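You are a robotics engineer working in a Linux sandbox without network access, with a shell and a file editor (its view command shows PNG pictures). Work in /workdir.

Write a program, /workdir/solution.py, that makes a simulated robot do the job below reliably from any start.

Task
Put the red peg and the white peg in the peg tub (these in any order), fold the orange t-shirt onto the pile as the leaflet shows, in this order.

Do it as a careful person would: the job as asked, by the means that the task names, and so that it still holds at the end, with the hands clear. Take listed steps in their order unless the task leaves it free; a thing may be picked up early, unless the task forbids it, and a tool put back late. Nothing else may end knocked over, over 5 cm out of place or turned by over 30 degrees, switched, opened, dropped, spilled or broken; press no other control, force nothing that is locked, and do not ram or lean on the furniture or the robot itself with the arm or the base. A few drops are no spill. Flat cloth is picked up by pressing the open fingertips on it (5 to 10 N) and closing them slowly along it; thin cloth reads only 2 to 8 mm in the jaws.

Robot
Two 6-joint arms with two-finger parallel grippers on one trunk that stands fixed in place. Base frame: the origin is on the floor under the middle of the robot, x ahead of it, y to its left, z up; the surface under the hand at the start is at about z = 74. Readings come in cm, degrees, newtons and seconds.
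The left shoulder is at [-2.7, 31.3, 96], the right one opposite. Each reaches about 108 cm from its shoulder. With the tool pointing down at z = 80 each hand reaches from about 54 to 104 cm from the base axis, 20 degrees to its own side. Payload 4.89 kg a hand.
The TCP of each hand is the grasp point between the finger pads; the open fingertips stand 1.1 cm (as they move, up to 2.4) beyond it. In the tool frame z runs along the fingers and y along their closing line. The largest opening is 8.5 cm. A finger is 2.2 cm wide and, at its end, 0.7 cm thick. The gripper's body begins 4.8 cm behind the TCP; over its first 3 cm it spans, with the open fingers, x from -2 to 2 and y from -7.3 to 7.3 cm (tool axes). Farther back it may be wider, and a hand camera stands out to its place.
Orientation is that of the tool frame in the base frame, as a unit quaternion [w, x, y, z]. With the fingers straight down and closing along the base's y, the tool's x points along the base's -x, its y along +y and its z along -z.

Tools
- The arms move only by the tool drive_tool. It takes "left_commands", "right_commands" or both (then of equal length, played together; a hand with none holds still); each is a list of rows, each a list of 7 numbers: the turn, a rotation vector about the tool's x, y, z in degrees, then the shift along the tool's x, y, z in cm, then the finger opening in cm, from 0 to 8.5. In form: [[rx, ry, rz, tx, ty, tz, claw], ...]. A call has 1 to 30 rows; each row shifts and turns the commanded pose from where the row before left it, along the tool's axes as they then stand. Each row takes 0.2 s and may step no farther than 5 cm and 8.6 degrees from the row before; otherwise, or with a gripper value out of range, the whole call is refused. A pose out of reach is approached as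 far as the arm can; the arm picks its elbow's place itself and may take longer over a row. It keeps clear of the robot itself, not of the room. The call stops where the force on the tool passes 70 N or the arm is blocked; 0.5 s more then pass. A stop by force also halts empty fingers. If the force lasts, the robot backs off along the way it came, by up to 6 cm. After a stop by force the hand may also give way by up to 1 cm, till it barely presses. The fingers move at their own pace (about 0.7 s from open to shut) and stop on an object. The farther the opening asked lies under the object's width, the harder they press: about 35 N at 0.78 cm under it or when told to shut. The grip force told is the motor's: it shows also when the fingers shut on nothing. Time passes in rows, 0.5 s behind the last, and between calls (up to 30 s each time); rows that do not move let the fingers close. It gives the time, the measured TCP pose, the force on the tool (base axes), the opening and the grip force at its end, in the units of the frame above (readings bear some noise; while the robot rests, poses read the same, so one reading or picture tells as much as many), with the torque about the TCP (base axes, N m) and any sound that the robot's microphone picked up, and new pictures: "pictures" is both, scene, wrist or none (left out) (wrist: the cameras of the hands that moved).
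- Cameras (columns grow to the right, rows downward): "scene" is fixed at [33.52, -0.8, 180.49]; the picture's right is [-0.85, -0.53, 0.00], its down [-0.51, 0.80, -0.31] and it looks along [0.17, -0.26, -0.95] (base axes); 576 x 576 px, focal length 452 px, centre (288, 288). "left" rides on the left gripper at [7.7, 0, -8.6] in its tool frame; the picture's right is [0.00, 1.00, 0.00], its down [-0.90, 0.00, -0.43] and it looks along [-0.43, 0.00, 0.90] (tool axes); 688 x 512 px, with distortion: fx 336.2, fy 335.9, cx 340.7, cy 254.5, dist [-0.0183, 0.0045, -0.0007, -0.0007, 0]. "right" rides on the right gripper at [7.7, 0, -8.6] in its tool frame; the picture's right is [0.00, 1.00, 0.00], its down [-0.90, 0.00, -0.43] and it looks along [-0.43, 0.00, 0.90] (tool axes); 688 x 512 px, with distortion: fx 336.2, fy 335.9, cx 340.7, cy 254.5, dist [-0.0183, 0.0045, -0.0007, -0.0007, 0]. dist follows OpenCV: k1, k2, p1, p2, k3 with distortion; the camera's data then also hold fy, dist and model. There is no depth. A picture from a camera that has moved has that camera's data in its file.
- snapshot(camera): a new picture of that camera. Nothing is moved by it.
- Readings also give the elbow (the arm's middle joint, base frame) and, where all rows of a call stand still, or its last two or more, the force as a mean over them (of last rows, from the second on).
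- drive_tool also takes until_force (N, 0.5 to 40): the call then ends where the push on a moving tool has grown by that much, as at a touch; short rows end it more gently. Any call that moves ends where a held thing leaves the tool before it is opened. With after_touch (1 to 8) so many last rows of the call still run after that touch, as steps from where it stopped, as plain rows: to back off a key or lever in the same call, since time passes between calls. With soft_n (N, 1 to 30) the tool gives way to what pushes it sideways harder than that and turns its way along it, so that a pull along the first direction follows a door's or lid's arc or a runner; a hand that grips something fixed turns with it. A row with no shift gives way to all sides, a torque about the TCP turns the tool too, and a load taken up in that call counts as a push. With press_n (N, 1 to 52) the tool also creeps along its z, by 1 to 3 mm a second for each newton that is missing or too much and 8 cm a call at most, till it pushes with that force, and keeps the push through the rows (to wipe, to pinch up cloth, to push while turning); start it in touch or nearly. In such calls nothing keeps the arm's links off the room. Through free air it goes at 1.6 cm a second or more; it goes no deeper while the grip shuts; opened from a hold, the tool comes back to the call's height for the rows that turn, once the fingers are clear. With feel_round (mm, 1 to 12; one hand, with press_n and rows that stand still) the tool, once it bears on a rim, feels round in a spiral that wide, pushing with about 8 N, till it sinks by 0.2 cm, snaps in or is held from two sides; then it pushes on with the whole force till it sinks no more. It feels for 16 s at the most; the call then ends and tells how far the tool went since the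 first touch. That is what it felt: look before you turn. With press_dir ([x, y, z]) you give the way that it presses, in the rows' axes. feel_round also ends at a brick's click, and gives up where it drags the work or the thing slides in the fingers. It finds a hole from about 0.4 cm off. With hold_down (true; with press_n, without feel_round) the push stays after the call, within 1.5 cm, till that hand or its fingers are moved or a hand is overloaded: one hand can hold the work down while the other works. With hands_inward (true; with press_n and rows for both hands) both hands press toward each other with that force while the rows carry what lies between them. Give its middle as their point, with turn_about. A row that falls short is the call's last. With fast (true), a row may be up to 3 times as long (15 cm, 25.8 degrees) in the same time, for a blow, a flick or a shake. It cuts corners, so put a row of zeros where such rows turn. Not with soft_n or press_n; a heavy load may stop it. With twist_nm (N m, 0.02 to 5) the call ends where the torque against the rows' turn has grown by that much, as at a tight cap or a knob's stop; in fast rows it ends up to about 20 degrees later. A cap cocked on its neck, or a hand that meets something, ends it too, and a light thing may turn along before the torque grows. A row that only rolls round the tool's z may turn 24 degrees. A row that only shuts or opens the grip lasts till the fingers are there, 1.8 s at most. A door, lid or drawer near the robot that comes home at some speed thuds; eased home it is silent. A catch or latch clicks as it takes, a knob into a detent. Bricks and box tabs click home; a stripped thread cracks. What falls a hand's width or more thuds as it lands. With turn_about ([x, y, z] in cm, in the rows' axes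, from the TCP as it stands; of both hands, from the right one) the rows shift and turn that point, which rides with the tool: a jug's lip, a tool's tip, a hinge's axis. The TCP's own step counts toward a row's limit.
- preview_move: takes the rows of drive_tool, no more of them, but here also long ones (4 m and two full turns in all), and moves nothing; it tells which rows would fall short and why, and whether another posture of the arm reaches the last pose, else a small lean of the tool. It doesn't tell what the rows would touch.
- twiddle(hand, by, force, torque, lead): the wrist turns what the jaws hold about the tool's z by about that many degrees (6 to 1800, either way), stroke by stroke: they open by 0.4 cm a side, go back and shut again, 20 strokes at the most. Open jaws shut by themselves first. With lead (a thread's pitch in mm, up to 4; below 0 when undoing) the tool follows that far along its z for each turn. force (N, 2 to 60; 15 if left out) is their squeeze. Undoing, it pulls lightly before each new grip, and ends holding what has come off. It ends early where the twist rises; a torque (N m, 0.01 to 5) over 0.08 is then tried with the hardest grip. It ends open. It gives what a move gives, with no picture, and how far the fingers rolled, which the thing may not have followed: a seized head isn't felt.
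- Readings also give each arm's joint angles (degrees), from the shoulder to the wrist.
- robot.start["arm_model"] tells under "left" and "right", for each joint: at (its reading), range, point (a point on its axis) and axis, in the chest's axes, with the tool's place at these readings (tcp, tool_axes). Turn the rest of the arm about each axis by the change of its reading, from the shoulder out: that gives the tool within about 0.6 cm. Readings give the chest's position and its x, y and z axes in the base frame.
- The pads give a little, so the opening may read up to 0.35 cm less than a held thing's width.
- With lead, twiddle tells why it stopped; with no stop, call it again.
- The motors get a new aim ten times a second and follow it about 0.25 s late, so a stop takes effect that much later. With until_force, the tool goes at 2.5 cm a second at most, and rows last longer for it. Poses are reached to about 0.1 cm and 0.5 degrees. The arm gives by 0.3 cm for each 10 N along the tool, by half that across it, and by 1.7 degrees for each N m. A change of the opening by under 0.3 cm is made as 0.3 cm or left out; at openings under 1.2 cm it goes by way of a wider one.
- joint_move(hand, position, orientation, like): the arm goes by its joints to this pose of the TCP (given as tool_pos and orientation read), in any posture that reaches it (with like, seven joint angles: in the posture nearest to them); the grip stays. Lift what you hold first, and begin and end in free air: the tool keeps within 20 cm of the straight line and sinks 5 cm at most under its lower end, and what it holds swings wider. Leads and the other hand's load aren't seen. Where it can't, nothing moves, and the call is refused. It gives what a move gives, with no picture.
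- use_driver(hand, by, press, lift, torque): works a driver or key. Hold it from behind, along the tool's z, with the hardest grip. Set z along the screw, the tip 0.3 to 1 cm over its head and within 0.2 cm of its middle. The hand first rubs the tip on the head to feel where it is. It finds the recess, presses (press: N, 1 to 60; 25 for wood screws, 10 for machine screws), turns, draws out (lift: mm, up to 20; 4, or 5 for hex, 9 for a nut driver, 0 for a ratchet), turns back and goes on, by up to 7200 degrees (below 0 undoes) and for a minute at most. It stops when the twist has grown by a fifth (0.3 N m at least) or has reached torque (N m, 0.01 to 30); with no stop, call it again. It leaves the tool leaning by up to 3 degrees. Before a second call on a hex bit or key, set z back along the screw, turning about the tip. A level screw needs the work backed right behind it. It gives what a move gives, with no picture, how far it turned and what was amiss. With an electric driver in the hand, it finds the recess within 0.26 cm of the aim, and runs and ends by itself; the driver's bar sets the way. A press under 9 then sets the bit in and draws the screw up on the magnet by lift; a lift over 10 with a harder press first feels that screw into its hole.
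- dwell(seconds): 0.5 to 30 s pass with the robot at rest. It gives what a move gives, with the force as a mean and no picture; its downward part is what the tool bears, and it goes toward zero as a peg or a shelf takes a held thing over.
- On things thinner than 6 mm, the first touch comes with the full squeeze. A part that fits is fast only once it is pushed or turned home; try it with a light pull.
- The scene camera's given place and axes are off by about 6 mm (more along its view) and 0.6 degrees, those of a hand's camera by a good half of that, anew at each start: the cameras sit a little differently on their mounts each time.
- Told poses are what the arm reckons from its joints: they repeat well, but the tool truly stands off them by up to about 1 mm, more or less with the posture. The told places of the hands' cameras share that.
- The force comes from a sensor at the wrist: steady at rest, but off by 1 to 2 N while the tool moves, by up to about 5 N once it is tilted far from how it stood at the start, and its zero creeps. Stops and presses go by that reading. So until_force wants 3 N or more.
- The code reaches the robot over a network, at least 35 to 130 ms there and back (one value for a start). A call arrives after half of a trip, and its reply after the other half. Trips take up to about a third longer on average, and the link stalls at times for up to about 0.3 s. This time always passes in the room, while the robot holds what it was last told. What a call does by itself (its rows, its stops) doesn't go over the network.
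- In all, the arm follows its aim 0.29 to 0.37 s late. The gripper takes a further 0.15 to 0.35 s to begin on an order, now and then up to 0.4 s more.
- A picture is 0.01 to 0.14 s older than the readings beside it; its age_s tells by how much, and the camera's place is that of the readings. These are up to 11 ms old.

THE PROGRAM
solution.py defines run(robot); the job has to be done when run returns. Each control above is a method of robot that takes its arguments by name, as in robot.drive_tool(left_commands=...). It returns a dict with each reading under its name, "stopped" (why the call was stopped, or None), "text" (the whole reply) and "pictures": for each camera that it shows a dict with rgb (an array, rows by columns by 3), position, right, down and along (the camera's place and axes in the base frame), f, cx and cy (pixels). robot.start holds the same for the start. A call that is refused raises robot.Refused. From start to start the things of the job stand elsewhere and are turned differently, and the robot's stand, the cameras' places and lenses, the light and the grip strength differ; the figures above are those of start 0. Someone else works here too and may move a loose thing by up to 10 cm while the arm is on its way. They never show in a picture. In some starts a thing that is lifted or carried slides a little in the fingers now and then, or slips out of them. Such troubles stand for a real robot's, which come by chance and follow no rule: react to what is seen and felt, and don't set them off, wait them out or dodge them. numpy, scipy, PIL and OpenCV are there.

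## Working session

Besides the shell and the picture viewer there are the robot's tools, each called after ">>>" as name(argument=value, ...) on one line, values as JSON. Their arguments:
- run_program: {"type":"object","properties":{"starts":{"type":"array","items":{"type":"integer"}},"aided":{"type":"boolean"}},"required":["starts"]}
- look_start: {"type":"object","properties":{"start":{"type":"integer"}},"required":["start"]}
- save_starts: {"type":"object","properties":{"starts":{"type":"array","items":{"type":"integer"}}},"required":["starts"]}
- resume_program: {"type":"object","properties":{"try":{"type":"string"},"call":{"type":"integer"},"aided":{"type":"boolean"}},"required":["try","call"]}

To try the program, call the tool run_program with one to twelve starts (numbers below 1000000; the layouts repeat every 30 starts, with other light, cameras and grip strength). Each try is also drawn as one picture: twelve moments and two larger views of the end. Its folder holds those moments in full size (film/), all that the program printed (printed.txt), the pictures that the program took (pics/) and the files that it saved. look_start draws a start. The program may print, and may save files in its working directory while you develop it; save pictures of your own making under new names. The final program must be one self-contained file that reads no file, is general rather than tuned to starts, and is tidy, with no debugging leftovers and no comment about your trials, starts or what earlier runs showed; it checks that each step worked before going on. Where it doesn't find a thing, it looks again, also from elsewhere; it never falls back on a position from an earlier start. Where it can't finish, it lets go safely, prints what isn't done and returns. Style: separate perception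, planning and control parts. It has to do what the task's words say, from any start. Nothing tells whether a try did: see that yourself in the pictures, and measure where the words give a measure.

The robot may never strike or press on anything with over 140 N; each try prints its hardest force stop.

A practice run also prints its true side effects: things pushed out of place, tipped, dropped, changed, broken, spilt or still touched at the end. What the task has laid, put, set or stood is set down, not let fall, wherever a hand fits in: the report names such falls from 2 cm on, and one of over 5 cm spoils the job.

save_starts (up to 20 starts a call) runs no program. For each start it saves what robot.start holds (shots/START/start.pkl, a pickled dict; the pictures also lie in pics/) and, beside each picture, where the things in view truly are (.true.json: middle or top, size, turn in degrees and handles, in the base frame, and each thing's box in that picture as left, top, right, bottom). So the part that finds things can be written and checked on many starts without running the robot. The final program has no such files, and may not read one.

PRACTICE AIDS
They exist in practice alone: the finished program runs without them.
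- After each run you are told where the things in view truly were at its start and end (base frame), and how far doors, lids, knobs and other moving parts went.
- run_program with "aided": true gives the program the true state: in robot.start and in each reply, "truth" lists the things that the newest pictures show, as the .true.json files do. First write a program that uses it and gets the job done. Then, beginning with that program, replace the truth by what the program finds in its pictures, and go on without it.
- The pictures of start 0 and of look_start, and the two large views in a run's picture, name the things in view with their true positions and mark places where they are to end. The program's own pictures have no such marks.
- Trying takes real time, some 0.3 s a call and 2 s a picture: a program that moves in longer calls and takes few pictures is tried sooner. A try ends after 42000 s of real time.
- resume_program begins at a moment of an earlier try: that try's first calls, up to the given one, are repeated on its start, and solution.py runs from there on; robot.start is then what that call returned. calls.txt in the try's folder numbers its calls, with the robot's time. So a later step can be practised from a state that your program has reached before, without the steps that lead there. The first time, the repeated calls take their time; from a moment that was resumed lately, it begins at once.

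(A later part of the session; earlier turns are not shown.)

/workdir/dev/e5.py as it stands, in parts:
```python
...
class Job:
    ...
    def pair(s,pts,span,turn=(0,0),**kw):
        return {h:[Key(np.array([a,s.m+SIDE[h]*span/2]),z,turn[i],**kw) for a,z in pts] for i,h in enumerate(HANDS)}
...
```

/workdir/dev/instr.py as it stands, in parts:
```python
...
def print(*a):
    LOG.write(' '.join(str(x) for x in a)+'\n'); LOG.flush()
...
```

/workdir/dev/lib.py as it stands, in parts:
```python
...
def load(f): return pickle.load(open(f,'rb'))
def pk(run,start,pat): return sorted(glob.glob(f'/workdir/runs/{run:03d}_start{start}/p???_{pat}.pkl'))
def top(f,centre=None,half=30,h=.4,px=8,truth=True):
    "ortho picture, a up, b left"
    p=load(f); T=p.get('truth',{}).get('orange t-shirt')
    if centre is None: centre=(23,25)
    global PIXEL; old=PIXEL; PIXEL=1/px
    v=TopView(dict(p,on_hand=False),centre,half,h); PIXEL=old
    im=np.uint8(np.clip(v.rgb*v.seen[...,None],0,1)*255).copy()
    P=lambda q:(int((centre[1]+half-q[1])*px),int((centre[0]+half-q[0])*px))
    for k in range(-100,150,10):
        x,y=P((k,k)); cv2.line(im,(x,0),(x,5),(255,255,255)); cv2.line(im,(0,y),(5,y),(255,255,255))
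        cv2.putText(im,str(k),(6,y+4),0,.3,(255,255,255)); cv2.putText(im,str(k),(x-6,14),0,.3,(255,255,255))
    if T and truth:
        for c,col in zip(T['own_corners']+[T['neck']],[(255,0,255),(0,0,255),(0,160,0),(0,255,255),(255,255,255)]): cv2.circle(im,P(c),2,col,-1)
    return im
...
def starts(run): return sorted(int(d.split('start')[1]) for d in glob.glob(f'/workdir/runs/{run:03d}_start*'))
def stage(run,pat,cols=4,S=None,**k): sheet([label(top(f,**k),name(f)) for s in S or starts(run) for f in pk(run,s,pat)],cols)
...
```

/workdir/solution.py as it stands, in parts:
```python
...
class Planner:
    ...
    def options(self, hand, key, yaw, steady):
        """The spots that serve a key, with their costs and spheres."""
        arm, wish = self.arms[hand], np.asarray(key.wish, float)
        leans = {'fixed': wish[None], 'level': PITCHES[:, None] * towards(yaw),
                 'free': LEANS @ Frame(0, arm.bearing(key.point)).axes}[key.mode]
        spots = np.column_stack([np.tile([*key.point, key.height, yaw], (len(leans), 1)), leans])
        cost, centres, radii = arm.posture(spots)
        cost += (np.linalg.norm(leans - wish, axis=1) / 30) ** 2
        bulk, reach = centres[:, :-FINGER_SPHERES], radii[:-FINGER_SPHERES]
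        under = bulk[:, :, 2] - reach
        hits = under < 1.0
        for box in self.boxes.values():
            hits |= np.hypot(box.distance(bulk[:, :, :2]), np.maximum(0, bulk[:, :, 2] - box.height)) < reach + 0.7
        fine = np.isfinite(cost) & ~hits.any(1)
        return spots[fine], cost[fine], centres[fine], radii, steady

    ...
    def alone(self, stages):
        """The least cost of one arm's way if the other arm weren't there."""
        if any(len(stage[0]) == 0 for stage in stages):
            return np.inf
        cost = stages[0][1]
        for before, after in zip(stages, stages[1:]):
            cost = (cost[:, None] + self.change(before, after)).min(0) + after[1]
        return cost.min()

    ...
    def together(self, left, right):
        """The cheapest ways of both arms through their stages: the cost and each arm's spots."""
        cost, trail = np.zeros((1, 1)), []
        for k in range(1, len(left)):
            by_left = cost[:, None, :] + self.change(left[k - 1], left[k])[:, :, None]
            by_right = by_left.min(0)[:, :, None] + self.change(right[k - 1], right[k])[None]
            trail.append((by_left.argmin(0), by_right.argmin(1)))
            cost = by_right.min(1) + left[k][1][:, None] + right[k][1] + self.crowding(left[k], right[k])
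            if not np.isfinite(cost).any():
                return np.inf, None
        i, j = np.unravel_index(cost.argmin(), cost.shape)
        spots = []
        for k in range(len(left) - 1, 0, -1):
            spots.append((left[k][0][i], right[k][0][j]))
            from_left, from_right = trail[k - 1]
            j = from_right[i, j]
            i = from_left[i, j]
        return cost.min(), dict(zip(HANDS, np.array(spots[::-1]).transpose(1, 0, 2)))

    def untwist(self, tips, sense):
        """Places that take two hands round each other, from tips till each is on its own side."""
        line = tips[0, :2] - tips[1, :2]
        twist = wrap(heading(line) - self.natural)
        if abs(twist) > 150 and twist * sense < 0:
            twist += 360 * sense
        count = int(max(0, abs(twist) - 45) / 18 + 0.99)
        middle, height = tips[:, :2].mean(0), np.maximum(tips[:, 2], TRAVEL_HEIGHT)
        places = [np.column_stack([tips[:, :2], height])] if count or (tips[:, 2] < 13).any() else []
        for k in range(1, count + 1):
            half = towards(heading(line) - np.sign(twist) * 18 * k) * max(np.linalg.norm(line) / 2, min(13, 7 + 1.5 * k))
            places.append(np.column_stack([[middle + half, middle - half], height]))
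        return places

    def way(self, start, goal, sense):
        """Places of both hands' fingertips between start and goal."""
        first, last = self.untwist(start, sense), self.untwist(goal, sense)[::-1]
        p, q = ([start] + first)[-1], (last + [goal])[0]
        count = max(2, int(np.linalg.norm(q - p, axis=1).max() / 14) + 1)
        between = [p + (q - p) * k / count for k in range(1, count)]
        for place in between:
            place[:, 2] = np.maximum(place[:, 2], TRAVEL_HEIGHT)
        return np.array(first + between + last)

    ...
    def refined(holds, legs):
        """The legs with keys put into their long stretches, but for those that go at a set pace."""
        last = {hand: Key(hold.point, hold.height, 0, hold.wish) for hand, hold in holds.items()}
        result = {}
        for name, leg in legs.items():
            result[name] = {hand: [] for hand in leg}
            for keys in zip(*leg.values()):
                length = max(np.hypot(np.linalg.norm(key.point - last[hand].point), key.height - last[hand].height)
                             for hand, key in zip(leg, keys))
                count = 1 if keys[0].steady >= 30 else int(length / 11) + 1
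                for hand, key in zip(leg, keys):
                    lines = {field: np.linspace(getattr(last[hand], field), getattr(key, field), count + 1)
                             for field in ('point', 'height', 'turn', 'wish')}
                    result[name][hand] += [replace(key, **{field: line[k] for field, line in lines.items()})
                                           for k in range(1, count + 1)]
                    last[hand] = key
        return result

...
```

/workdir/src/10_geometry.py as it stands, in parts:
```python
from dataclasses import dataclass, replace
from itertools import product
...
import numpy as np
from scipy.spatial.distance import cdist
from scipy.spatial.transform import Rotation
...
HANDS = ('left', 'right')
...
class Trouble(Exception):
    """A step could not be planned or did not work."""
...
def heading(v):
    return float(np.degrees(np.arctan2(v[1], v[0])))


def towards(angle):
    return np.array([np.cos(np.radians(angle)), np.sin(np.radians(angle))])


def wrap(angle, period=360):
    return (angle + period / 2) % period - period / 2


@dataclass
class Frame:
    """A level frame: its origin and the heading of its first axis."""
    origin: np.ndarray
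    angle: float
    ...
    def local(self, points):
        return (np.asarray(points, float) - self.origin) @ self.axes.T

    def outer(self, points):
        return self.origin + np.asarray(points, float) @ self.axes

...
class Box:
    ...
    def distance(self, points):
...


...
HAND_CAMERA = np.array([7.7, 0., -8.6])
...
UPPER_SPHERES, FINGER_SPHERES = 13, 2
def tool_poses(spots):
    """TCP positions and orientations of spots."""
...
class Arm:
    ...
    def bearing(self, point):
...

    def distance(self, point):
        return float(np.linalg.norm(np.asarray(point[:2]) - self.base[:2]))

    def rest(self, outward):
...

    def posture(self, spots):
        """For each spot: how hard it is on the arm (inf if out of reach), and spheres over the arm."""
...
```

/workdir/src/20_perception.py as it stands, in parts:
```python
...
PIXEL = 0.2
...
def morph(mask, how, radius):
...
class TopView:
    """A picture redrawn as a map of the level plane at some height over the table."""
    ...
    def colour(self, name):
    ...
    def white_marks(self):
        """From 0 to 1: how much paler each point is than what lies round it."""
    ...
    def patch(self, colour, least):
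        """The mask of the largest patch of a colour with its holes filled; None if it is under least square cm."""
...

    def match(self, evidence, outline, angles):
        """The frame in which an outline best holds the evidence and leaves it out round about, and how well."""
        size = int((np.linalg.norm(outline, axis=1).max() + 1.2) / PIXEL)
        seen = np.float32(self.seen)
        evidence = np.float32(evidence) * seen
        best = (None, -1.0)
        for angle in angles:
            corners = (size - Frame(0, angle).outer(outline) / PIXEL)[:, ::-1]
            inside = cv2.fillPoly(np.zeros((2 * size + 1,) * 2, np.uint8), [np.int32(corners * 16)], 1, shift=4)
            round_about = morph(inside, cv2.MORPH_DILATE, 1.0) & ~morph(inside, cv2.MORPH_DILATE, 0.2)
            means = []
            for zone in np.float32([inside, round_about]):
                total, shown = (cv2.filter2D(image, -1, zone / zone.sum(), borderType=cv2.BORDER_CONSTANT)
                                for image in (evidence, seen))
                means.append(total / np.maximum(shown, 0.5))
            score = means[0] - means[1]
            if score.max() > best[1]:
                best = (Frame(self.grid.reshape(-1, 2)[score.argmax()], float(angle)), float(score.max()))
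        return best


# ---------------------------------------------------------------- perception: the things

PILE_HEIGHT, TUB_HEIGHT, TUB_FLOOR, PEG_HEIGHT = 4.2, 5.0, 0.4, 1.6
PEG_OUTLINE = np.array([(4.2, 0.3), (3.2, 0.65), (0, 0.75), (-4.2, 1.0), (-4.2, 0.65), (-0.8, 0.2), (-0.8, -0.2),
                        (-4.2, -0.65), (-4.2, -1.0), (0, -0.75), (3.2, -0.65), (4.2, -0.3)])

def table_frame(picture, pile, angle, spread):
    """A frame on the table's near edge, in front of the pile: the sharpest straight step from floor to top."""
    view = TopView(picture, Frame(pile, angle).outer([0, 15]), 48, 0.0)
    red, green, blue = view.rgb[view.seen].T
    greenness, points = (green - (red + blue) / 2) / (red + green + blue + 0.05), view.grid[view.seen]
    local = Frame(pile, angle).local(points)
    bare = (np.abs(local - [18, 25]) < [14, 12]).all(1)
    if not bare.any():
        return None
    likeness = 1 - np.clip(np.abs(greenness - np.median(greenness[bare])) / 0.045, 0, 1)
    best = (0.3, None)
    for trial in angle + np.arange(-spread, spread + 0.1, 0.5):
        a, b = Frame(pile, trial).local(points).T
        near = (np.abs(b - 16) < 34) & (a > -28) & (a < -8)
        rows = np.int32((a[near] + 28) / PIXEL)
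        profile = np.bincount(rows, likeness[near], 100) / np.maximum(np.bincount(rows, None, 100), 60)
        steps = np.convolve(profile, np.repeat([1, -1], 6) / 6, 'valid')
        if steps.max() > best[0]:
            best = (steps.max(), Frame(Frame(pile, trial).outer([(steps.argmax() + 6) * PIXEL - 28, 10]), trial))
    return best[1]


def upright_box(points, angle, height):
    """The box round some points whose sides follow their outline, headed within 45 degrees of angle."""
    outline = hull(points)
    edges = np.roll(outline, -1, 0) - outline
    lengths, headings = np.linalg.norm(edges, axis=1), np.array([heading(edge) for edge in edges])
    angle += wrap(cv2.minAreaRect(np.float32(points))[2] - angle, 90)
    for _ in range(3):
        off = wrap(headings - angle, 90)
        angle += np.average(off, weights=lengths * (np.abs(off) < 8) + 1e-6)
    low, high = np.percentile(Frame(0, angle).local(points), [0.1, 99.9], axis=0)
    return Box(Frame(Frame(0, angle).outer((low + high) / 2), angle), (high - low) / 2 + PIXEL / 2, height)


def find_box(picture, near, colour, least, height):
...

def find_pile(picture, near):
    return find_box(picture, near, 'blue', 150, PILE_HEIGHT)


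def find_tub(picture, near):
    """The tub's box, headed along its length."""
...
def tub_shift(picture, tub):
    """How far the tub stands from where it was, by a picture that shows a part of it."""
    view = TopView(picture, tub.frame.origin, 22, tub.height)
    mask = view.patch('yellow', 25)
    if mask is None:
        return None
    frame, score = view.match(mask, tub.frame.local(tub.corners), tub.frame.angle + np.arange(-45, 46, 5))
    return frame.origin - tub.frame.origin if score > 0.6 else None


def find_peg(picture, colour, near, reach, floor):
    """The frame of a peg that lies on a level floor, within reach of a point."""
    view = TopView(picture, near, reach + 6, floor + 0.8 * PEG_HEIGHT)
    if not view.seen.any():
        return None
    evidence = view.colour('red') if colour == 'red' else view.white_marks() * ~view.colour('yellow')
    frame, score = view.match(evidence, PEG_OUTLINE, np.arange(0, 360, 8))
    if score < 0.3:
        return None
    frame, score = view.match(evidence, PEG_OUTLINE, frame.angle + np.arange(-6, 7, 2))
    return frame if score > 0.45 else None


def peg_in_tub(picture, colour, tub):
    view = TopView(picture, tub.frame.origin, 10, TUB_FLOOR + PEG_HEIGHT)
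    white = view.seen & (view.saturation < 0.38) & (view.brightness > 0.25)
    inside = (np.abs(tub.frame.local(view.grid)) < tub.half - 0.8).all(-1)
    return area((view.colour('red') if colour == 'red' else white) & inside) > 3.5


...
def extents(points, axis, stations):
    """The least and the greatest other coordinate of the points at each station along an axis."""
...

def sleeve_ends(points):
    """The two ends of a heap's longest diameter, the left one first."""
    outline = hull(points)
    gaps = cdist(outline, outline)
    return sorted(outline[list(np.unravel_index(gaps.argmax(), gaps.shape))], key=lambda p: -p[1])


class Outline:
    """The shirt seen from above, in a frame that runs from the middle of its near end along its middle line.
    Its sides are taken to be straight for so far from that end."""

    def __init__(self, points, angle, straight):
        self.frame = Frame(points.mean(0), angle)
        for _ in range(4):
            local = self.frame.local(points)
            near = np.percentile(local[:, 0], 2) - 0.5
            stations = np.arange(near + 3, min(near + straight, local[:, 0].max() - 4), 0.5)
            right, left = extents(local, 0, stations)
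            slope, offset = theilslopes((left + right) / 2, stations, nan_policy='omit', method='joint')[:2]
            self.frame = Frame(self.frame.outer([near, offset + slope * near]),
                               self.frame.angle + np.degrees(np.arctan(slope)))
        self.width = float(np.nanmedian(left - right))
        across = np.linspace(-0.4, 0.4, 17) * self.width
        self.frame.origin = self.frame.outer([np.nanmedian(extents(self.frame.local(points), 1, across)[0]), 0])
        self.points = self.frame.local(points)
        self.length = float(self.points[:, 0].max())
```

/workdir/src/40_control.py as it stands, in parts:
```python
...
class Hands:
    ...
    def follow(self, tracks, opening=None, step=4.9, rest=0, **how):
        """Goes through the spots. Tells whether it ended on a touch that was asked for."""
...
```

View /tmp/s.png

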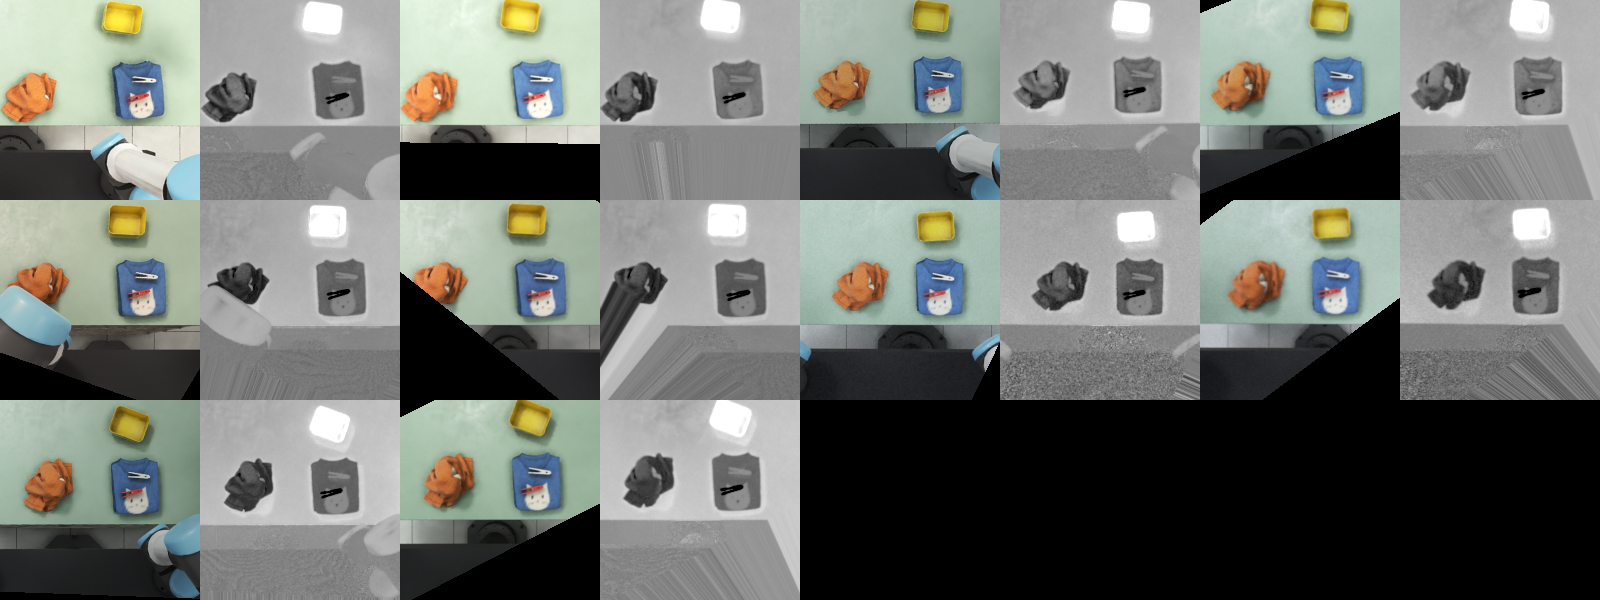

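```bash
cd /workdir; python3 - <<'E'
s=open('src/20_perception.py').read()
i=s.index('def table_frame'); j=s.index('def upright_box')
s=s[:i]+'''def table_frame(picture, pile, angle, spread):
    """A frame on the table's near edge, in front of the pile: the sharpest straight step from floor to top."""
    view = TopView(picture, Frame(pile, angle).outer([0, 15]), 48, 0.0)
    red, green, blue = cv2.split(view.rgb)
    greenness = (green - (red + blue) / 2) / (red + green + blue + 0.05)
    bare = view.seen & (np.abs(Frame(pile, angle).local(view.grid) - [15, 20]) < [16, 12]).all(-1)
    if not bare.any():
        return None
    likeness = 1 + np.clip((greenness - np.median(greenness[bare])) / 0.025, -1, 0)
    likeness[~view.seen] = np.nan
    inward = np.arange(-28, -8, PIXEL)
    band = np.stack(np.meshgrid(inward, np.arange(-18, 50, 0.5), indexing='ij'), -1)
    best = (0.35, None)
    for trial in angle + np.arange(-spread, spread + 0.1, 0.5):
        cells = np.float32(view.grid[0, 0] - Frame(pile, trial).outer(band)) / PIXEL
        strip = cv2.remap(likeness, cells[..., 1], cells[..., 0], cv2.INTER_NEAREST, borderValue=np.nan)
        steps = convolve1d(strip, np.repeat([1, -1], 5) / 5, axis=0, mode='constant', cval=np.nan)
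        score = np.nansum(steps, 1) / np.maximum(np.isfinite(steps).sum(1), 50)
        if score.max() > best[0]:
            best = (score.max(), Frame(Frame(pile, trial).outer([inward[score.argmax()] + PIXEL / 2, 10]), trial))
    return best[1]


'''+s[j:]
i=s.index('    def match('); j=s.index('# ---------------------------------------------------------------- perception: the things')
s=s[:i]+'''    def match(self, evidence, outline, angles, reach):
        """The frame, within reach of the map's middle, in which an outline best holds the evidence
        and has none round about it; and how well it does so, from 0 to 1."""
        size = int((np.linalg.norm(outline, axis=1).max() + 1.2) / PIXEL)
        seen = np.float32(self.seen)
        evidence = np.float32(evidence) * seen
        allowed = np.linalg.norm(self.grid - self.grid.mean((0, 1)), axis=-1) < reach
        best = (None, -1.0)
        for angle in angles:
            corners = (size - Frame(0, angle).outer(outline) / PIXEL)[:, ::-1]
            inside = cv2.fillPoly(np.zeros((2 * size + 1,) * 2, np.uint8), [np.int32(corners * 16)], 1, shift=4)
            round_about = morph(inside, cv2.MORPH_DILATE, 1.0) & ~morph(inside, cv2.MORPH_DILATE, 0.2)
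            means = []
            for zone in np.float32([inside, round_about]):
                total, shown = (cv2.filter2D(image, -1, zone / zone.sum(), borderType=cv2.BORDER_CONSTANT)[allowed]
                                for image in (evidence, seen))
                means.append(total / np.maximum(shown, max(0.1, 0.6 * shown.max())))
            score = means[0] - means[1]
            if score.max() > best[1]:
                best = (Frame(self.grid[allowed][score.argmax()], float(angle)), float(score.max()))
        return best


'''+s[j:]
s=s.replace("tub.frame.angle + np.arange(-45, 46, 5))","tub.frame.angle + np.arange(-45, 46, 5), 12)")
i=s.index('def find_peg'); j=s.index('def peg_in_tub')
s=s[:i]+'''def find_peg(picture, colour, near, reach, floor, angles=range(0, 360, 8)):
    """The frame of a peg that lies on a level floor, within reach of a point."""
    view = TopView(picture, near, reach + 6, floor + 0.8 * PEG_HEIGHT)
    if not view.seen.any():
        return None
    evidence = view.colour('red') if colour == 'red' else view.white_marks() * (view.saturation < 0.4)
    frame, _ = view.match(evidence, PEG_OUTLINE, angles, reach)
    frame, score = view.match(evidence, PEG_OUTLINE, frame.angle + np.arange(-6, 7, 2), reach)
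    return frame if score > 0.45 else None


'''+s[j:]
s=s.replace('''def find_pile(picture, near):
    return find_box(picture, near, 'blue', 150, PILE_HEIGHT)
''','''def find_pile(picture, near):
    """The pile's box, with its rounded edges, which lie in shade."""
    pile = find_box(picture, near, 'blue', 150, PILE_HEIGHT)
    return pile and replace(pile, half=pile.half + [0.8, 0.55])
''')
open('src/20_perception.py','w').write(s)
s=open('src/10_geometry.py').read()
s=s.replace("from scipy.spatial.distance","from scipy.ndimage import convolve1d\nfrom scipy.spatial.distance")
open('src/10_geometry.py','w').write(s)
E
cat > /tmp/v.py <<'E'
from lib import *
import time
LL=pickle.load(open('/workdir/dev/layouts.pkl','rb'))
r=lambda x:np.round(x,1).tolist()
om=TopView.match; SC=[0]
def m(s,*a):
    o=om(s,*a); SC[0]=round(o[1],2); return o
TopView.match=m
for s in starts(9):
    T=LL[s]['T']; out=[s]
    for f in pk(9,s,'survey*')+pk(9,s,'over*'):
        p=load(f); F=Frame(*p['frame']); c=F.local(T['pile']['centre'][:2]); t=time.time()
        G=table_frame(p,c+[1,1],7.,25); out+=['edge',G and (r(G.origin[0]),float(G.angle))]
    for f in pk(9,s,'pegs*')[:1]:
        for n in ('red','white'):
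            p=load(f); t=p['truth'][n+' peg']; G=find_peg(p,n,c,16,4.2); out+=[n[0],SC[0]]
    for pat,reach in (('peghover*',2.5),('peggrip*',1.5)):
      for f,n in zip(pk(9,s,pat),('red','white')):
        p=load(f); t=p['truth'][n+' peg']; G=find_peg(p,n,t['centre'][:2],reach,4.2,t['yaw']+np.arange(-8,9,4))
        out+=[n[0],G and (r(G.origin-t['centre'][:2]),round(wrap(G.angle-t['yaw']))),SC[0]]
    print(*out)
# start pictures
out=[]
for s in range(40):
    d=load(f'/workdir/shots/{s}/start.pkl'); p=dict(d['pictures']['scene'],on_hand=False); p['position']=np.array(p['position'])-[0,0,74]
    for k in ('right','down','along'): p[k]=np.array(p[k])
    l=LL[s%30]; c=np.array(l['T']['pile']['centre'][:2]); h=np.array(l['T']['orange t-shirt']['centre'][:2])
    G=table_frame(p,c,heading(h-c)-90,25); F=Frame(l['u']*l['a0']+l['v']*l['b0'],l['th'])
    out.append((s,G and (r(F.local(G.origin)[0]),r(G.angle-l['th']))))
print(out)
E
dev/py /tmp/v.py
```

```text
0 edge (-0.1, 0.0) edge (-0.1, 0.0) r 0.85 w 0.92 r ([0.1, -0.1], 0) 0.88 w ([0.1, -0.9], 0) 0.88 r ([0.3, 0.1], 2) 0.88 w ([0.1, 0.1], 0) 0.77
4 edge (-0.2, 0.0) edge (-1.0, 0.0) r 0.78 w 0.9 r ([0.1, 0.5], 0) 0.84 w ([0.3, 0.1], -2) 0.91 r ([0.3, 0.3], -4) 0.95 w ([0.3, 0.3], -2) 0.96
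6 edge (0.4, 0.5) edge (-0.0, 0.5) r 0.8 w 0.91 r ([-0.1, 0.7], 0) 0.83 w ([0.1, 0.1], 0) 0.91 r ([0.1, 0.3], -2) 0.91 w ([-0.1, 0.3], 2) 0.95
8 edge (-0.4, 0.0) edge (-1.7, 0.5) r 0.83 w 0.88 r ([-0.1, 0.1], 0) 0.86
12 edge (-0.3, 0.0) edge (-1.9, 1.0) r 0.88 w 0.93 r ([0.3, 0.1], 0) 0.84 r ([0.3, 0.1], 2) 0.97
14 edge (-0.2, 0.0) edge (0.4, 0.0) r 0.86 w 0.93 r ([0.1, 0.1], 2) 0.83 w ([0.1, -0.5], 0) 0.9 r ([0.1, 0.1], 2) 1.0 w None 0.0
16 edge (-0.5, -0.5) edge (-0.5, -0.5) r 0.85 w 0.92 r ([-0.1, -0.1], 0) 0.82 w ([-0.1, -0.5], 0) 0.89 r ([0.3, 0.1], -6) 0.99 w ([-0.1, 0.1], 2) 0.94
17 edge (-0.2, 0.0) edge (-0.0, 0.0) r 0.83 w 0.89 r ([-0.1, 0.3], -2) 0.84 w ([0.1, -0.1], 0) 0.88 r ([0.1, 0.1], -2) 0.99 w ([-0.1, 0.1], 2) 0.89
19 edge (0.0, -0.5) edge (0.2, -0.5) r 0.82 w 0.93 r ([-0.1, 0.3], 0) 0.84 w ([-0.1, -0.1], 0) 0.89 r ([-0.3, 0.1], 2) 0.93 w ([-0.1, 0.3], 2) 0.92
22 edge (0.3, 0.5) edge (-1.5, 0.5) r 0.88 w 0.91 r ([-0.3, -0.1], 2) 0.87 w ([0.3, -0.7], 0) 0.91 r ([-0.5, -0.1], -2) 0.9 w ([0.3, -0.1], 0) 0.93
24 edge (0.1, 0.0) edge (2.1, 0.0) r 0.84 w 0.91 r ([-0.1, 0.5], 0) 0.85 w ([0.1, 0.1], 0) 0.89 r ([-0.1, 0.1], 4) 0.98 w ([0.3, 0.1], -4) 0.94
28 edge (0.2, 0.5) edge (0.3, 1.0) r 0.92 w 0.89 r ([-0.3, 0.1], 0) 0.92 w ([-0.1, 0.3], 0) 0.91 r ([-0.3, 0.3], 2) 0.95 w ([-0.5, 0.3], 8) 0.91
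[(0, (-0.2, 0.1)), (1, (0.4, 0.0)), (2, (-0.1, 0.1)), (3, (0.7, 0.3)), (4, (-0.3, 0.5)), (5, (-0.2, 0.3)), (6, (0.5, 0.4)), (7, (0.5, 0.0)), (8, (-0.3, -0.1)), (9, (0.6, 0.6)), (10, (0.0, -0.1)), (11, (0.6, 0.0)), (12, (-0.3, 0.0)), (13, (0.1, 0.2)), (14, (0.1, -0.0)), (15, (-0.1, 0.6)), (16, (-0.1, -0.2)), (17, (-0.2, 0.2)), (18, (0.7, 0.4)), (19, (-0.0, -0.4)), (20, None), (21, (0.1, -0.1)), (22, (0.3, 0.5)), (23, (0.6, -1.1)), (24, (0.1, -0.1)), (25, (0.1, 0.5)), (26, (0.1, 0.0)), (27, (-0.3, 0.1)), (28, (0.4, 0.2)), (29, (-0.1, 0.0)), (30, (0.5, -0.4)), (31, (1.1, -0.5)), (32, (-0.4, -0.4)), (33, (0.6, -0.2)), (34, (-0.7, 0.5)), (35, (-0.3, -0.2)), (36, (-0.9, 0.4)), (37, (0.9, 0.0)), (38, (-0.8, 0.4)), (39, None)]
```

```bash
cd /workdir; python3 - <<'E'
s=open('src/20_perception.py').read()
i=s.index('class Outline:')
s=s[:i]+'''class Outline:
    """The shirt seen from above, in a frame that runs from the middle of its near end along its middle line.
    Its sides are straight for so far from that end. With a guide, only one side is: the one that lies
    so far to the left of the middle line."""

    def __init__(self, points, angle, straight, guide=None):
        self.frame = Frame(points.mean(0), angle)
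        for _ in range(4):
            local = self.frame.local(points)
            near = np.percentile(local[:, 0], 2) - 0.5
            stations = np.arange(near + 3, min(near + straight, local[:, 0].max() - 4), 0.5)
            right, left = extents(local, 0, stations)
            middle = (left + right) / 2 if guide is None else (left if guide > 0 else right) - guide
            known = np.isfinite(middle)
            if known.sum() < 8:
                raise Trouble('the shirt has no straight side')
            slope = theilslopes(middle[known], stations[known])[0]
            offset = np.nanmedian(middle - slope * stations)
            self.frame = Frame(self.frame.outer([near, offset + slope * near]),
                               self.frame.angle + np.degrees(np.arctan(slope)))
        self.width = float(np.nanmedian(left - right))
        near_end = extents(self.frame.local(points), 1, np.arange(-7, 7.1, 0.5))[0]
        self.frame.origin = self.frame.outer([np.nanmedian(near_end), 0])
        self.points = self.frame.local(points)
        self.length = float(self.points[:, 0].max())

    def corner(self, side):
        """A corner of the near end: where its line meets that of the side."""
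        edge = extents(self.points, 0, np.arange(1.5, 4.6, 0.5))[int(side > 0)]
        edge = np.nanmedian(edge)
        return np.array([np.nanmedian(extents(self.points, 1, edge - side * np.arange(1, 3.1, 0.5))[0]), edge])

    def lies_open(self):
        """Whether the body is spread with both shoulders out, whatever the sleeves do."""
        shoulders = extents(self.points, 1, np.array([-0.3, -0.2, 0.2, 0.3]) * self.width)[1]
        sides = extents(self.points, 0, np.arange(2, 0.6 * self.width))
        return bool(self.length > 1.27 * self.width and shoulders.min() > 1.2 * self.width
                    and np.abs(np.abs(sides) - self.width / 2).max() < 1.3)
'''
open('src/20_perception.py','w').write(s)
E
cat > src/30_routes.py <<'E'


# ---------------------------------------------------------------- planning: routes for the arms

TRAVEL_HEIGHT = 20.0
PITCHES = np.arange(-52, 53, 4.0)
# Leans, outward from the shoulder and across: a moderate one any way, a strong one only outward.
LEANS = np.array([(i + j / 2, j * 0.866) for i, j in product(range(-7, 8), repeat=2)]) * 11.0
LEANS = LEANS[np.linalg.norm(LEANS, axis=1) < np.where(LEANS[:, 0] > 1.7 * np.abs(LEANS[:, 1]), 73, 51)]


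@dataclass
class Key:
    """A place that the fingertips pass, turned by so much since the hold; as the cloth is flipped over
    (from 0 to 1), so is the hold's skew. The planner picks the lean: any ('free'), one about the
    closing line ('level') or the wished one ('fixed'), and changes it the less the steadier the key is."""
    point: np.ndarray
    height: float
    turn: float = 0.0
    flip: float = 0.0
    wish: np.ndarray = (0.0, 0.0)
    mode: str = 'free'
    steady: float = 1.0


@dataclass
class Hold:
    """A place where a hand takes hold, the heading along which it closes, and by how much that may be skewed.
    With a tilt, the finger on the side of that heading stands lower than the other."""
    point: np.ndarray
    height: float
    closing: float
    opening: float
    slack: float = 45.0
    tilt: float = 0.0
    hover: float = 6.0

    def key(self, above, steady):
        return Key(self.point, self.height + above, wish=-self.tilt * towards(self.closing), mode='level', steady=steady)


@dataclass
class Move:
    """One way to do a step: a hold for each hand, the named legs that follow (name: hand: keys),
    where it leaves the thing, and how much less it is liked than the best way."""
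    holds: dict
    legs: dict
    result: Frame
    penalty: float = 0.0
    senses: tuple = (1, -1)


@dataclass
class Plan:
    """A move with the spots of each hand for each leg, beginning with 'travel' and 'down'."""
    move: Move
    legs: dict
    cost: float


class Router:
    """Finds yaws and leans that keep both arms in reach, a gap apart and clear of the boxes.
    A hand with nothing to do rests so far outward."""

    def __init__(self, arms, boxes, gap, outward):
        self.arms, self.boxes, self.gap, self.outward = arms, boxes, gap, outward

    def options(self, hand, key, yaw):
        """The spots that serve a key, with their costs and spheres."""
        arm, wish, across = self.arms[hand], np.asarray(key.wish, float), towards(yaw + 90)
        leans = {'fixed': wish[None], 'level': PITCHES[:, None] * towards(yaw) + wish @ across * across,
                 'free': LEANS @ Frame(0, arm.bearing(key.point)).axes}[key.mode]
        spots = np.column_stack([np.tile([*key.point, key.height, yaw], (len(leans), 1)), leans])
        cost, centres, radii = arm.posture(spots)
        cost += (np.linalg.norm(leans - wish, axis=1) / 30) ** 2
        bulk, reach = centres[:, :-FINGER_SPHERES], radii[:-FINGER_SPHERES]
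        hits = bulk[:, :, 2] < reach + 1.0
        for box in self.boxes:
            hits |= np.hypot(box.distance(bulk[:, :, :2]), np.maximum(0, bulk[:, :, 2] - box.height)) < reach + 0.7
        fine = np.isfinite(cost) & ~hits.any(1)
        return Stage(spots[fine], cost[fine], centres[fine], radii, key.steady)

    @staticmethod
    def change(before, after):
        return after.steady * (cdist(before.spots[:, 4:], after.spots[:, 4:]) / 20) ** 2

    def alone(self, stages):
        """The least cost of one arm's way if the other arm weren't there."""
        if any(len(stage.spots) == 0 for stage in stages):
            return np.inf
        cost = stages[0].cost
        for before, after in zip(stages, stages[1:]):
            cost = (cost[:, None] + self.change(before, after)).min(0) + after.cost
        return cost.min()

    def crowding(self, left, right):
        count = len(left.radii)
        gap = cdist(left.centres.reshape(-1, 3), right.centres.reshape(-1, 3)).reshape(len(left.spots), count, -1, count)
        gap = ((gap - left.radii).min(3) - left.radii[:, None]).min(1)
        return np.where(gap < self.gap, np.inf, (np.maximum(0, self.gap + 3 - gap) / 2) ** 2)

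    def together(self, left, right):
        """The cheapest ways of both arms through their stages: the cost and each arm's spots."""
        cost, trail = np.zeros((1, 1)), []
        for k in range(1, len(left)):
            by_left = cost[:, None, :] + self.change(left[k - 1], left[k])[:, :, None]
            by_right = by_left.min(0)[:, :, None] + self.change(right[k - 1], right[k])[None]
            trail.append((by_left.argmin(0), by_right.argmin(1)))
            cost = by_right.min(1) + left[k].cost[:, None] + right[k].cost + self.crowding(left[k], right[k])
            if not np.isfinite(cost).any():
                return np.inf, None
        i, j = np.unravel_index(cost.argmin(), cost.shape)
        spots = []
        for k in range(len(left) - 1, 0, -1):
            spots.append((left[k].spots[i], right[k].spots[j]))
            from_left, from_right = trail[k - 1]
            j = from_right[i, j]
            i = from_left[i, j]
        return cost.min(), dict(zip(HANDS, np.array(spots[::-1]).transpose(1, 0, 2)))

    def untwist(self, tips, sense):
        """Places that take two hands round each other, from tips till each is on its own side."""
        line = tips[0, :2] - tips[1, :2]
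        twist = wrap(heading(line) - self.arms['left'].ahead - 90)
        if abs(twist) > 150 and twist * sense < 0:
            twist += 360 * sense
        count = int(max(0, abs(twist) - 45) / 18 + 0.99)
        middle, height = tips[:, :2].mean(0), np.maximum(tips[:, 2], TRAVEL_HEIGHT)
        places = [np.column_stack([tips[:, :2], height])] if count or (tips[:, 2] < 13).any() else []
        for k in range(1, count + 1):
            half = towards(heading(line) - np.sign(twist) * 18 * k) * max(np.linalg.norm(line) / 2, min(13, 7 + 1.5 * k))
            places.append(np.column_stack([[middle + half, middle - half], height]))
        return places

    def way(self, start, goal, sense):
        """Places of both hands' fingertips between start and goal."""
        first, last = self.untwist(start, sense), self.untwist(goal, sense)[::-1]
        p, q = ([start] + first)[-1], (last + [goal])[0]
        count = max(2, int(np.linalg.norm(q - p, axis=1).max() / 14) + 1)
        between = [p + (q - p) * k / count for k in range(1, count)]
        for place in between:
            place[:, 2] = np.maximum(place[:, 2], TRAVEL_HEIGHT)
        return np.array(first + between + last)

    def ranked(self, hand, start, way, choices):
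        """The five best of one arm's choices, each with its least cost, its own cost and its stages."""
        first = choices[0].keys[0]
        gone = np.cumsum(np.linalg.norm(np.diff([start[:3], *way, [*first.point, first.height]], axis=0), axis=1) + 3)
        found = []
        for cost, yaw, skew, keys in choices:
            work = [self.options(hand, key, yaw + key.turn - 2 * skew * key.flip) for key in keys]
            if np.isfinite(self.alone(work)):
                yaws = start[3] + (yaw - start[3]) * gone / gone[-1]
                stages = [Stage(start[None], np.zeros(1), None, None, 1.0)]
                stages += [self.options(hand, Key(tip[:2], tip[2], steady=0.5), y) for tip, y in zip(way, yaws)]
                found.append((cost + self.alone(stages + work), cost, stages + work))
        return sorted((entry for entry in found if np.isfinite(entry[0])), key=lambda entry: entry[0])[:5]

    def solve(self, start, choices, names, senses):
        """The cost and the spots for each leg; names tells to which leg each of the choices' keys belongs."""
        best = (np.inf, None)
        here = np.array([start[hand][:3] for hand in HANDS])
        goal = np.array([[*choices[hand][0].keys[0].point, choices[hand][0].keys[0].height] for hand in HANDS])
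        for way in {way.tobytes(): way for way in (self.way(here, goal, sense) for sense in senses)}.values():
            ranked = [self.ranked(hand, start[hand], way[:, k], choices[hand]) for k, hand in enumerate(HANDS)]
            for left, right in sorted(product(*ranked), key=lambda pair: pair[0][0] + pair[1][0])[:10]:
                if left[0] + right[0] > best[0] - 1:
                    break
                cost, spots = self.together(left[2], right[2])
                if cost + left[1] + right[1] < best[0]:
                    labels = np.array(['travel'] * len(way) + names)
                    best = (cost + left[1] + right[1],
                            {name: {hand: spots[hand][labels == name] for hand in HANDS} for name in dict.fromkeys(labels)})
        return best

    @staticmethod
    def staying(spot, count=1):
        return [Choice(0.0, spot[3], 0.0, [Key(spot[:2], spot[2], wish=spot[4:], mode='fixed', steady=0.5)] * count)]

    def travel(self, start, goals):
        """The legs that take the empty hands to goals, and a hand without one to rest; None if there are none."""
        choices = {hand: self.staying(goals.get(hand, self.arms[hand].rest(self.outward))) for hand in HANDS}
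        return self.solve(start, choices, ['travel'], (1, -1))[1]

    @staticmethod
    def refined(move):
        """The legs with keys put into their long stretches, but for those that go at a set pace."""
        last = {hand: hold.key(0, 1) for hand, hold in move.holds.items()}
        legs = {}
        for name, leg in move.legs.items():
            legs[name] = {hand: [] for hand in leg}
            for keys in zip(*leg.values()):
                length = max(np.hypot(np.linalg.norm(key.point - last[hand].point), key.height - last[hand].height)
                             + abs(key.turn - last[hand].turn) / 8 for hand, key in zip(leg, keys))
                count = 1 if keys[0].steady >= 30 else int(length / 12) + 1
                for hand, key in zip(leg, keys):
                    lines = {field: np.linspace(getattr(last[hand], field), getattr(key, field), count + 1)
                             for field in ('point', 'height', 'turn', 'flip', 'wish')}
                    legs[name][hand] += [replace(key, **{field: line[k] for field, line in lines.items()})
                                         for k in range(1, count + 1)]
                    last[hand] = key
        return legs

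    def plan(self, start, move):
        """A plan for the move, or None."""
        legs = self.refined(move)
        names = ['travel', 'down'] + [name for name, leg in legs.items() for _ in next(iter(leg.values()))]
        choices = {hand: self.staying(arm.rest(self.outward), len(names)) for hand, arm in self.arms.items()}
        for hand, hold in move.holds.items():
            keys = [hold.key(hold.hover, 0.5), hold.key(0, 30)] + [key for leg in legs.values() for key in leg[hand]]
            bearing, choices[hand] = self.arms[hand].bearing(hold.point), []
            for skew, quarter in product(np.unique(np.linspace(-hold.slack, hold.slack, 7)), (90, -90)):
                roll = wrap(hold.closing + quarter + skew - bearing)
                cost = (5 * skew / max(hold.slack, 30)) ** 2 + (roll / 130) ** 2
                choices[hand].append(Choice(cost, bearing + roll, skew, keys))
        cost, spots = self.solve(start, choices, names, move.senses)
        if spots is None:
            return None
        for name in spots.keys() - {'travel'}:
            spots[name] = {hand: spots[name][hand] for hand in move.holds}
        return Plan(move, spots, cost + move.penalty)

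    def best_plan(self, start, moves):
        """The best plan for any of the moves, or None. A move is skipped once an easy plan for a better one is found."""
        best = None
        for move in sorted(moves, key=lambda move: move.penalty):
            if best is None or best.cost > move.penalty + 8:
                plan = self.plan(start, move)
                if plan and (best is None or plan.cost < best.cost):
                    best = plan
        return best

    def viewpoints(self, hands, centre, radius, height):
        """Hands and spots from which the hand's camera sees a disc over its fingers, the steepest first."""
        for lean, hand in product((-10, 0, 8, 16, 24, 32, 40), hands):
            yaw = self.arms[hand].bearing(centre)
            spot = np.array([0, 0, 0, yaw, *(lean * towards(yaw))])
            tcp, turn = tool_poses(spot)
            slant = np.radians(lean + 10.5)
            away = max(24, radius * (2.5 * np.cos(slant) + np.sin(slant)))
            camera = np.append(centre - away * np.sin(slant) * towards(yaw), height + away * np.cos(slant))
            spot[:3] = camera - turn[0] @ HAND_CAMERA - tcp[0]
            spot[2] = max(spot[2], 14)
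            if self.arms[hand].posture(spot)[0][0] < 1:
                yield hand, spot
E
python3 - <<'E'
s=open('/workdir/src/30_routes.py').read()
s=s.replace('''

@dataclass
class Key:''','''
Stage = namedtuple('Stage', 'spots cost centres radii steady')
Choice = namedtuple('Choice', 'cost yaw skew keys')


@dataclass
class Key:''',1)
open('/workdir/src/30_routes.py','w').write(s)
s=open('/workdir/src/10_geometry.py').read()
s=s.replace("from dataclasses","import re\nfrom collections import namedtuple\nfrom dataclasses",1)
open('/workdir/src/10_geometry.py','w').write(s)
E
cat > /tmp/v.py <<'E'
from lib import *
r=lambda x:np.round(x,1).tolist()
for s in starts(9):
  for f in pk(9,s,'s2*'):
    p=load(f); v=TopView(p,(23,25),36,.4); m=v.patch('orange',120); O=Outline(v.grid[m],0,20); T=p['truth']['orange t-shirt']
    C=O.frame.local(np.array(T['own_corners'])[:2,:2])
    print(s,r(O.frame.origin),r(O.frame.angle),'w',r(O.width),'len',r(O.length),O.lies_open(),'corners',r(O.corner(-1)),r(O.corner(1)),'true',r(C),'neck',r(O.frame.local(T['neck'][:2])),'sh',r(extents(O.points,1,np.array([-.3,-.2,.2,.3])*O.width)[1]))
E
dev/py /tmp/v.py
```

```text
0 [1.6, 27.7] 0.0 w 31.8 len 37.2 False corners [0.0, -16.1] [0.2, 16.1] true [[0.4, -15.8], [0.9, 15.7]] neck [31.1, 1.3] sh [36.2, 34.8, 35.8, 36.4]
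4 [1.6, 24.0] 0.0 w 31.2 len 41.8 False corners [0.8, -16.1] [0.0, 16.0] true [[1.2, -14.7], [0.2, 15.8]] neck [37.7, 1.6] sh [36.8, 36.8, 41.2, 40.2]
6 [1.6, 25.1] 0.0 w 31.8 len 42.6 True corners [0.2, -15.7] [0.2, 15.9] true [[0.3, -16.1], [0.2, 15.8]] neck [42.6, 0.2] sh [40.4, 41.6, 42.0, 40.4]
8 [2.3, 25.4] -2.3 w 31.4 len 41.9 True corners [0.8, -15.5] [-0.2, 15.1] true [[1.1, -16.2], [-0.3, 15.3]] neck [40.2, 1.0] sh [39.9, 41.0, 39.3, 39.4]
12 [1.4, 25.2] 0.0 w 32.0 len 42.6 True corners [-0.6, -15.8] [0.0, 16.0] true [[1.0, -15.5], [0.7, 15.2]] neck [42.9, -0.1] sh [39.6, 40.4, 41.8, 40.6]
14 [1.5, 24.8] -1.0 w 31.8 len 42.6 True corners [-0.1, -15.8] [-0.2, 16.0] true [[0.2, -16.0], [-0.5, 15.4]] neck [41.8, 0.8] sh [40.1, 41.2, 42.0, 40.3]
16 [2.6, 24.9] -1.7 w 32.0 len 42.1 True corners [-0.6, -16.0] [-1.0, 16.0] true [[-0.5, -13.4], [-1.1, 14.6]] neck [40.2, 0.1] sh [40.1, 41.4, 41.2, 39.9]
17 [1.6, 26.7] -0.7 w 31.2 len 36.6 False corners [0.2, -15.9] [0.0, 16.1] true [[0.2, -14.5], [-0.3, 15.5]] neck [23.2, -0.5] sh [34.5, 31.9, 31.3, 31.1]
17 [1.1, 26.8] -1.0 w 31.8 len 42.9 True corners [0.3, -16.0] [0.2, 15.9] true [[0.2, -14.3], [0.2, 15.5]] neck [39.9, 0.5] sh [40.8, 42.0, 39.8, 39.9]
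19 [2.4, 24.6] 0.4 w 32.2 len 39.6 False corners [-0.5, -16.0] [0.1, 16.0] true [[-0.5, -13.7], [-0.5, 15.4]] neck [37.2, 1.6] sh [38.1, 38.8, 37.8, 37.7]
22 [1.2, 24.5] 0.0 w 32.2 len 43.2 True corners [-0.4, -15.9] [0.0, 16.1] true [[0.8, -14.6], [0.9, 15.8]] neck [42.0, 1.0] sh [40.8, 42.2, 41.0, 40.4]
24 [1.6, 24.3] 0.0 w 32.0 len 41.2 True corners [-0.2, -15.9] [-0.2, 16.1] true [[0.0, -14.8], [0.1, 15.8]] neck [40.2, 0.7] sh [38.8, 39.4, 39.8, 39.4]
28 [1.4, 26.5] 0.0 w 32.2 len 43.2 True corners [-0.2, -15.9] [0.2, 16.1] true [[0.0, -15.7], [-0.1, 15.5]] neck [41.7, 0.5] sh [40.6, 41.8, 42.4, 41.0]
```

```bash
cd /workdir; python3 - <<'E'
s=open('src/20_perception.py').read()
s=s.replace('''            known = np.isfinite(middle)
            if known.sum() < 8:
                raise Trouble('the shirt has no straight side')
            slope = theilslopes(middle[known], stations[known])[0]
            offset = np.nanmedian(middle - slope * stations)
''','''            slope, offset = straight_line(stations, middle)
''')
s=s.replace('''def sleeve_ends(''','''def straight_line(x, y):
    """The slope and offset of the line that most of the points follow."""
    x, y = x[np.isfinite(y)], y[np.isfinite(y)]
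    if len(x) < 8:
        raise Trouble('the shirt has no straight side')
    line = np.polyfit(x, y, 1)
    for scale in (1.0, 0.5, 0.3, 0.3):
        line = np.polyfit(x, y, 1, w=1 / (1 + ((y - np.polyval(line, x)) / scale) ** 2))
    return line


def sleeve_ends(''')
open('src/20_perception.py','w').write(s)
E
sed -i '/theilslopes/d' src/10_geometry.py; sed -i 's/Outline(v.grid\[m\],0,20)/Outline(v.grid[m],0,22.5)/' /tmp/v.py; dev/py /tmp/v.py | sed 's/corners.*neck/neck/'
```

```text
0 [1.6, 27.7] 0.3 w 31.8 len 37.3 False neck [31.1, 1.2] sh [36.0, 34.8, 35.9, 36.7]
4 [1.6, 24.0] 0.2 w 31.2 len 41.8 False neck [37.7, 1.5] sh [36.7, 36.8, 41.0, 40.2]
6 [1.6, 25.1] -0.2 w 31.8 len 42.6 True neck [42.6, 0.4] sh [40.4, 41.6, 42.0, 40.3]
8 [2.3, 25.4] -2.0 w 31.4 len 41.8 True neck [40.2, 0.9] sh [40.0, 40.9, 39.3, 39.2]
12 [1.4, 25.2] -0.2 w 32.0 len 42.6 True neck [42.9, 0.0] sh [39.6, 40.4, 41.8, 40.6]
14 [1.5, 24.8] -1.0 w 31.8 len 42.6 True neck [41.8, 0.8] sh [40.1, 41.2, 42.0, 40.3]
16 [2.6, 24.9] -1.9 w 32.0 len 42.0 True neck [40.2, 0.1] sh [40.1, 41.4, 41.2, 39.9]
17 [1.6, 26.8] -0.8 w 31.2 len 36.6 False neck [23.2, -0.5] sh [34.5, 32.1, 31.3, 31.1]
17 [1.1, 26.8] -1.1 w 31.8 len 43.0 True neck [39.9, 0.6] sh [40.9, 42.0, 39.8, 39.9]
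19 [2.4, 24.5] 0.6 w 32.2 len 39.6 False neck [37.2, 1.5] sh [38.1, 38.7, 37.9, 37.7]
22 [1.2, 24.6] -0.5 w 32.2 len 43.2 True neck [42.0, 1.2] sh [40.9, 42.1, 41.0, 40.5]
24 [1.6, 24.2] 0.3 w 32.0 len 41.2 True neck [40.2, 0.6] sh [38.8, 39.6, 40.1, 39.5]
28 [1.4, 26.6] -0.3 w 32.2 len 43.2 True neck [41.7, 0.7] sh [40.7, 41.8, 42.6, 40.9]
```

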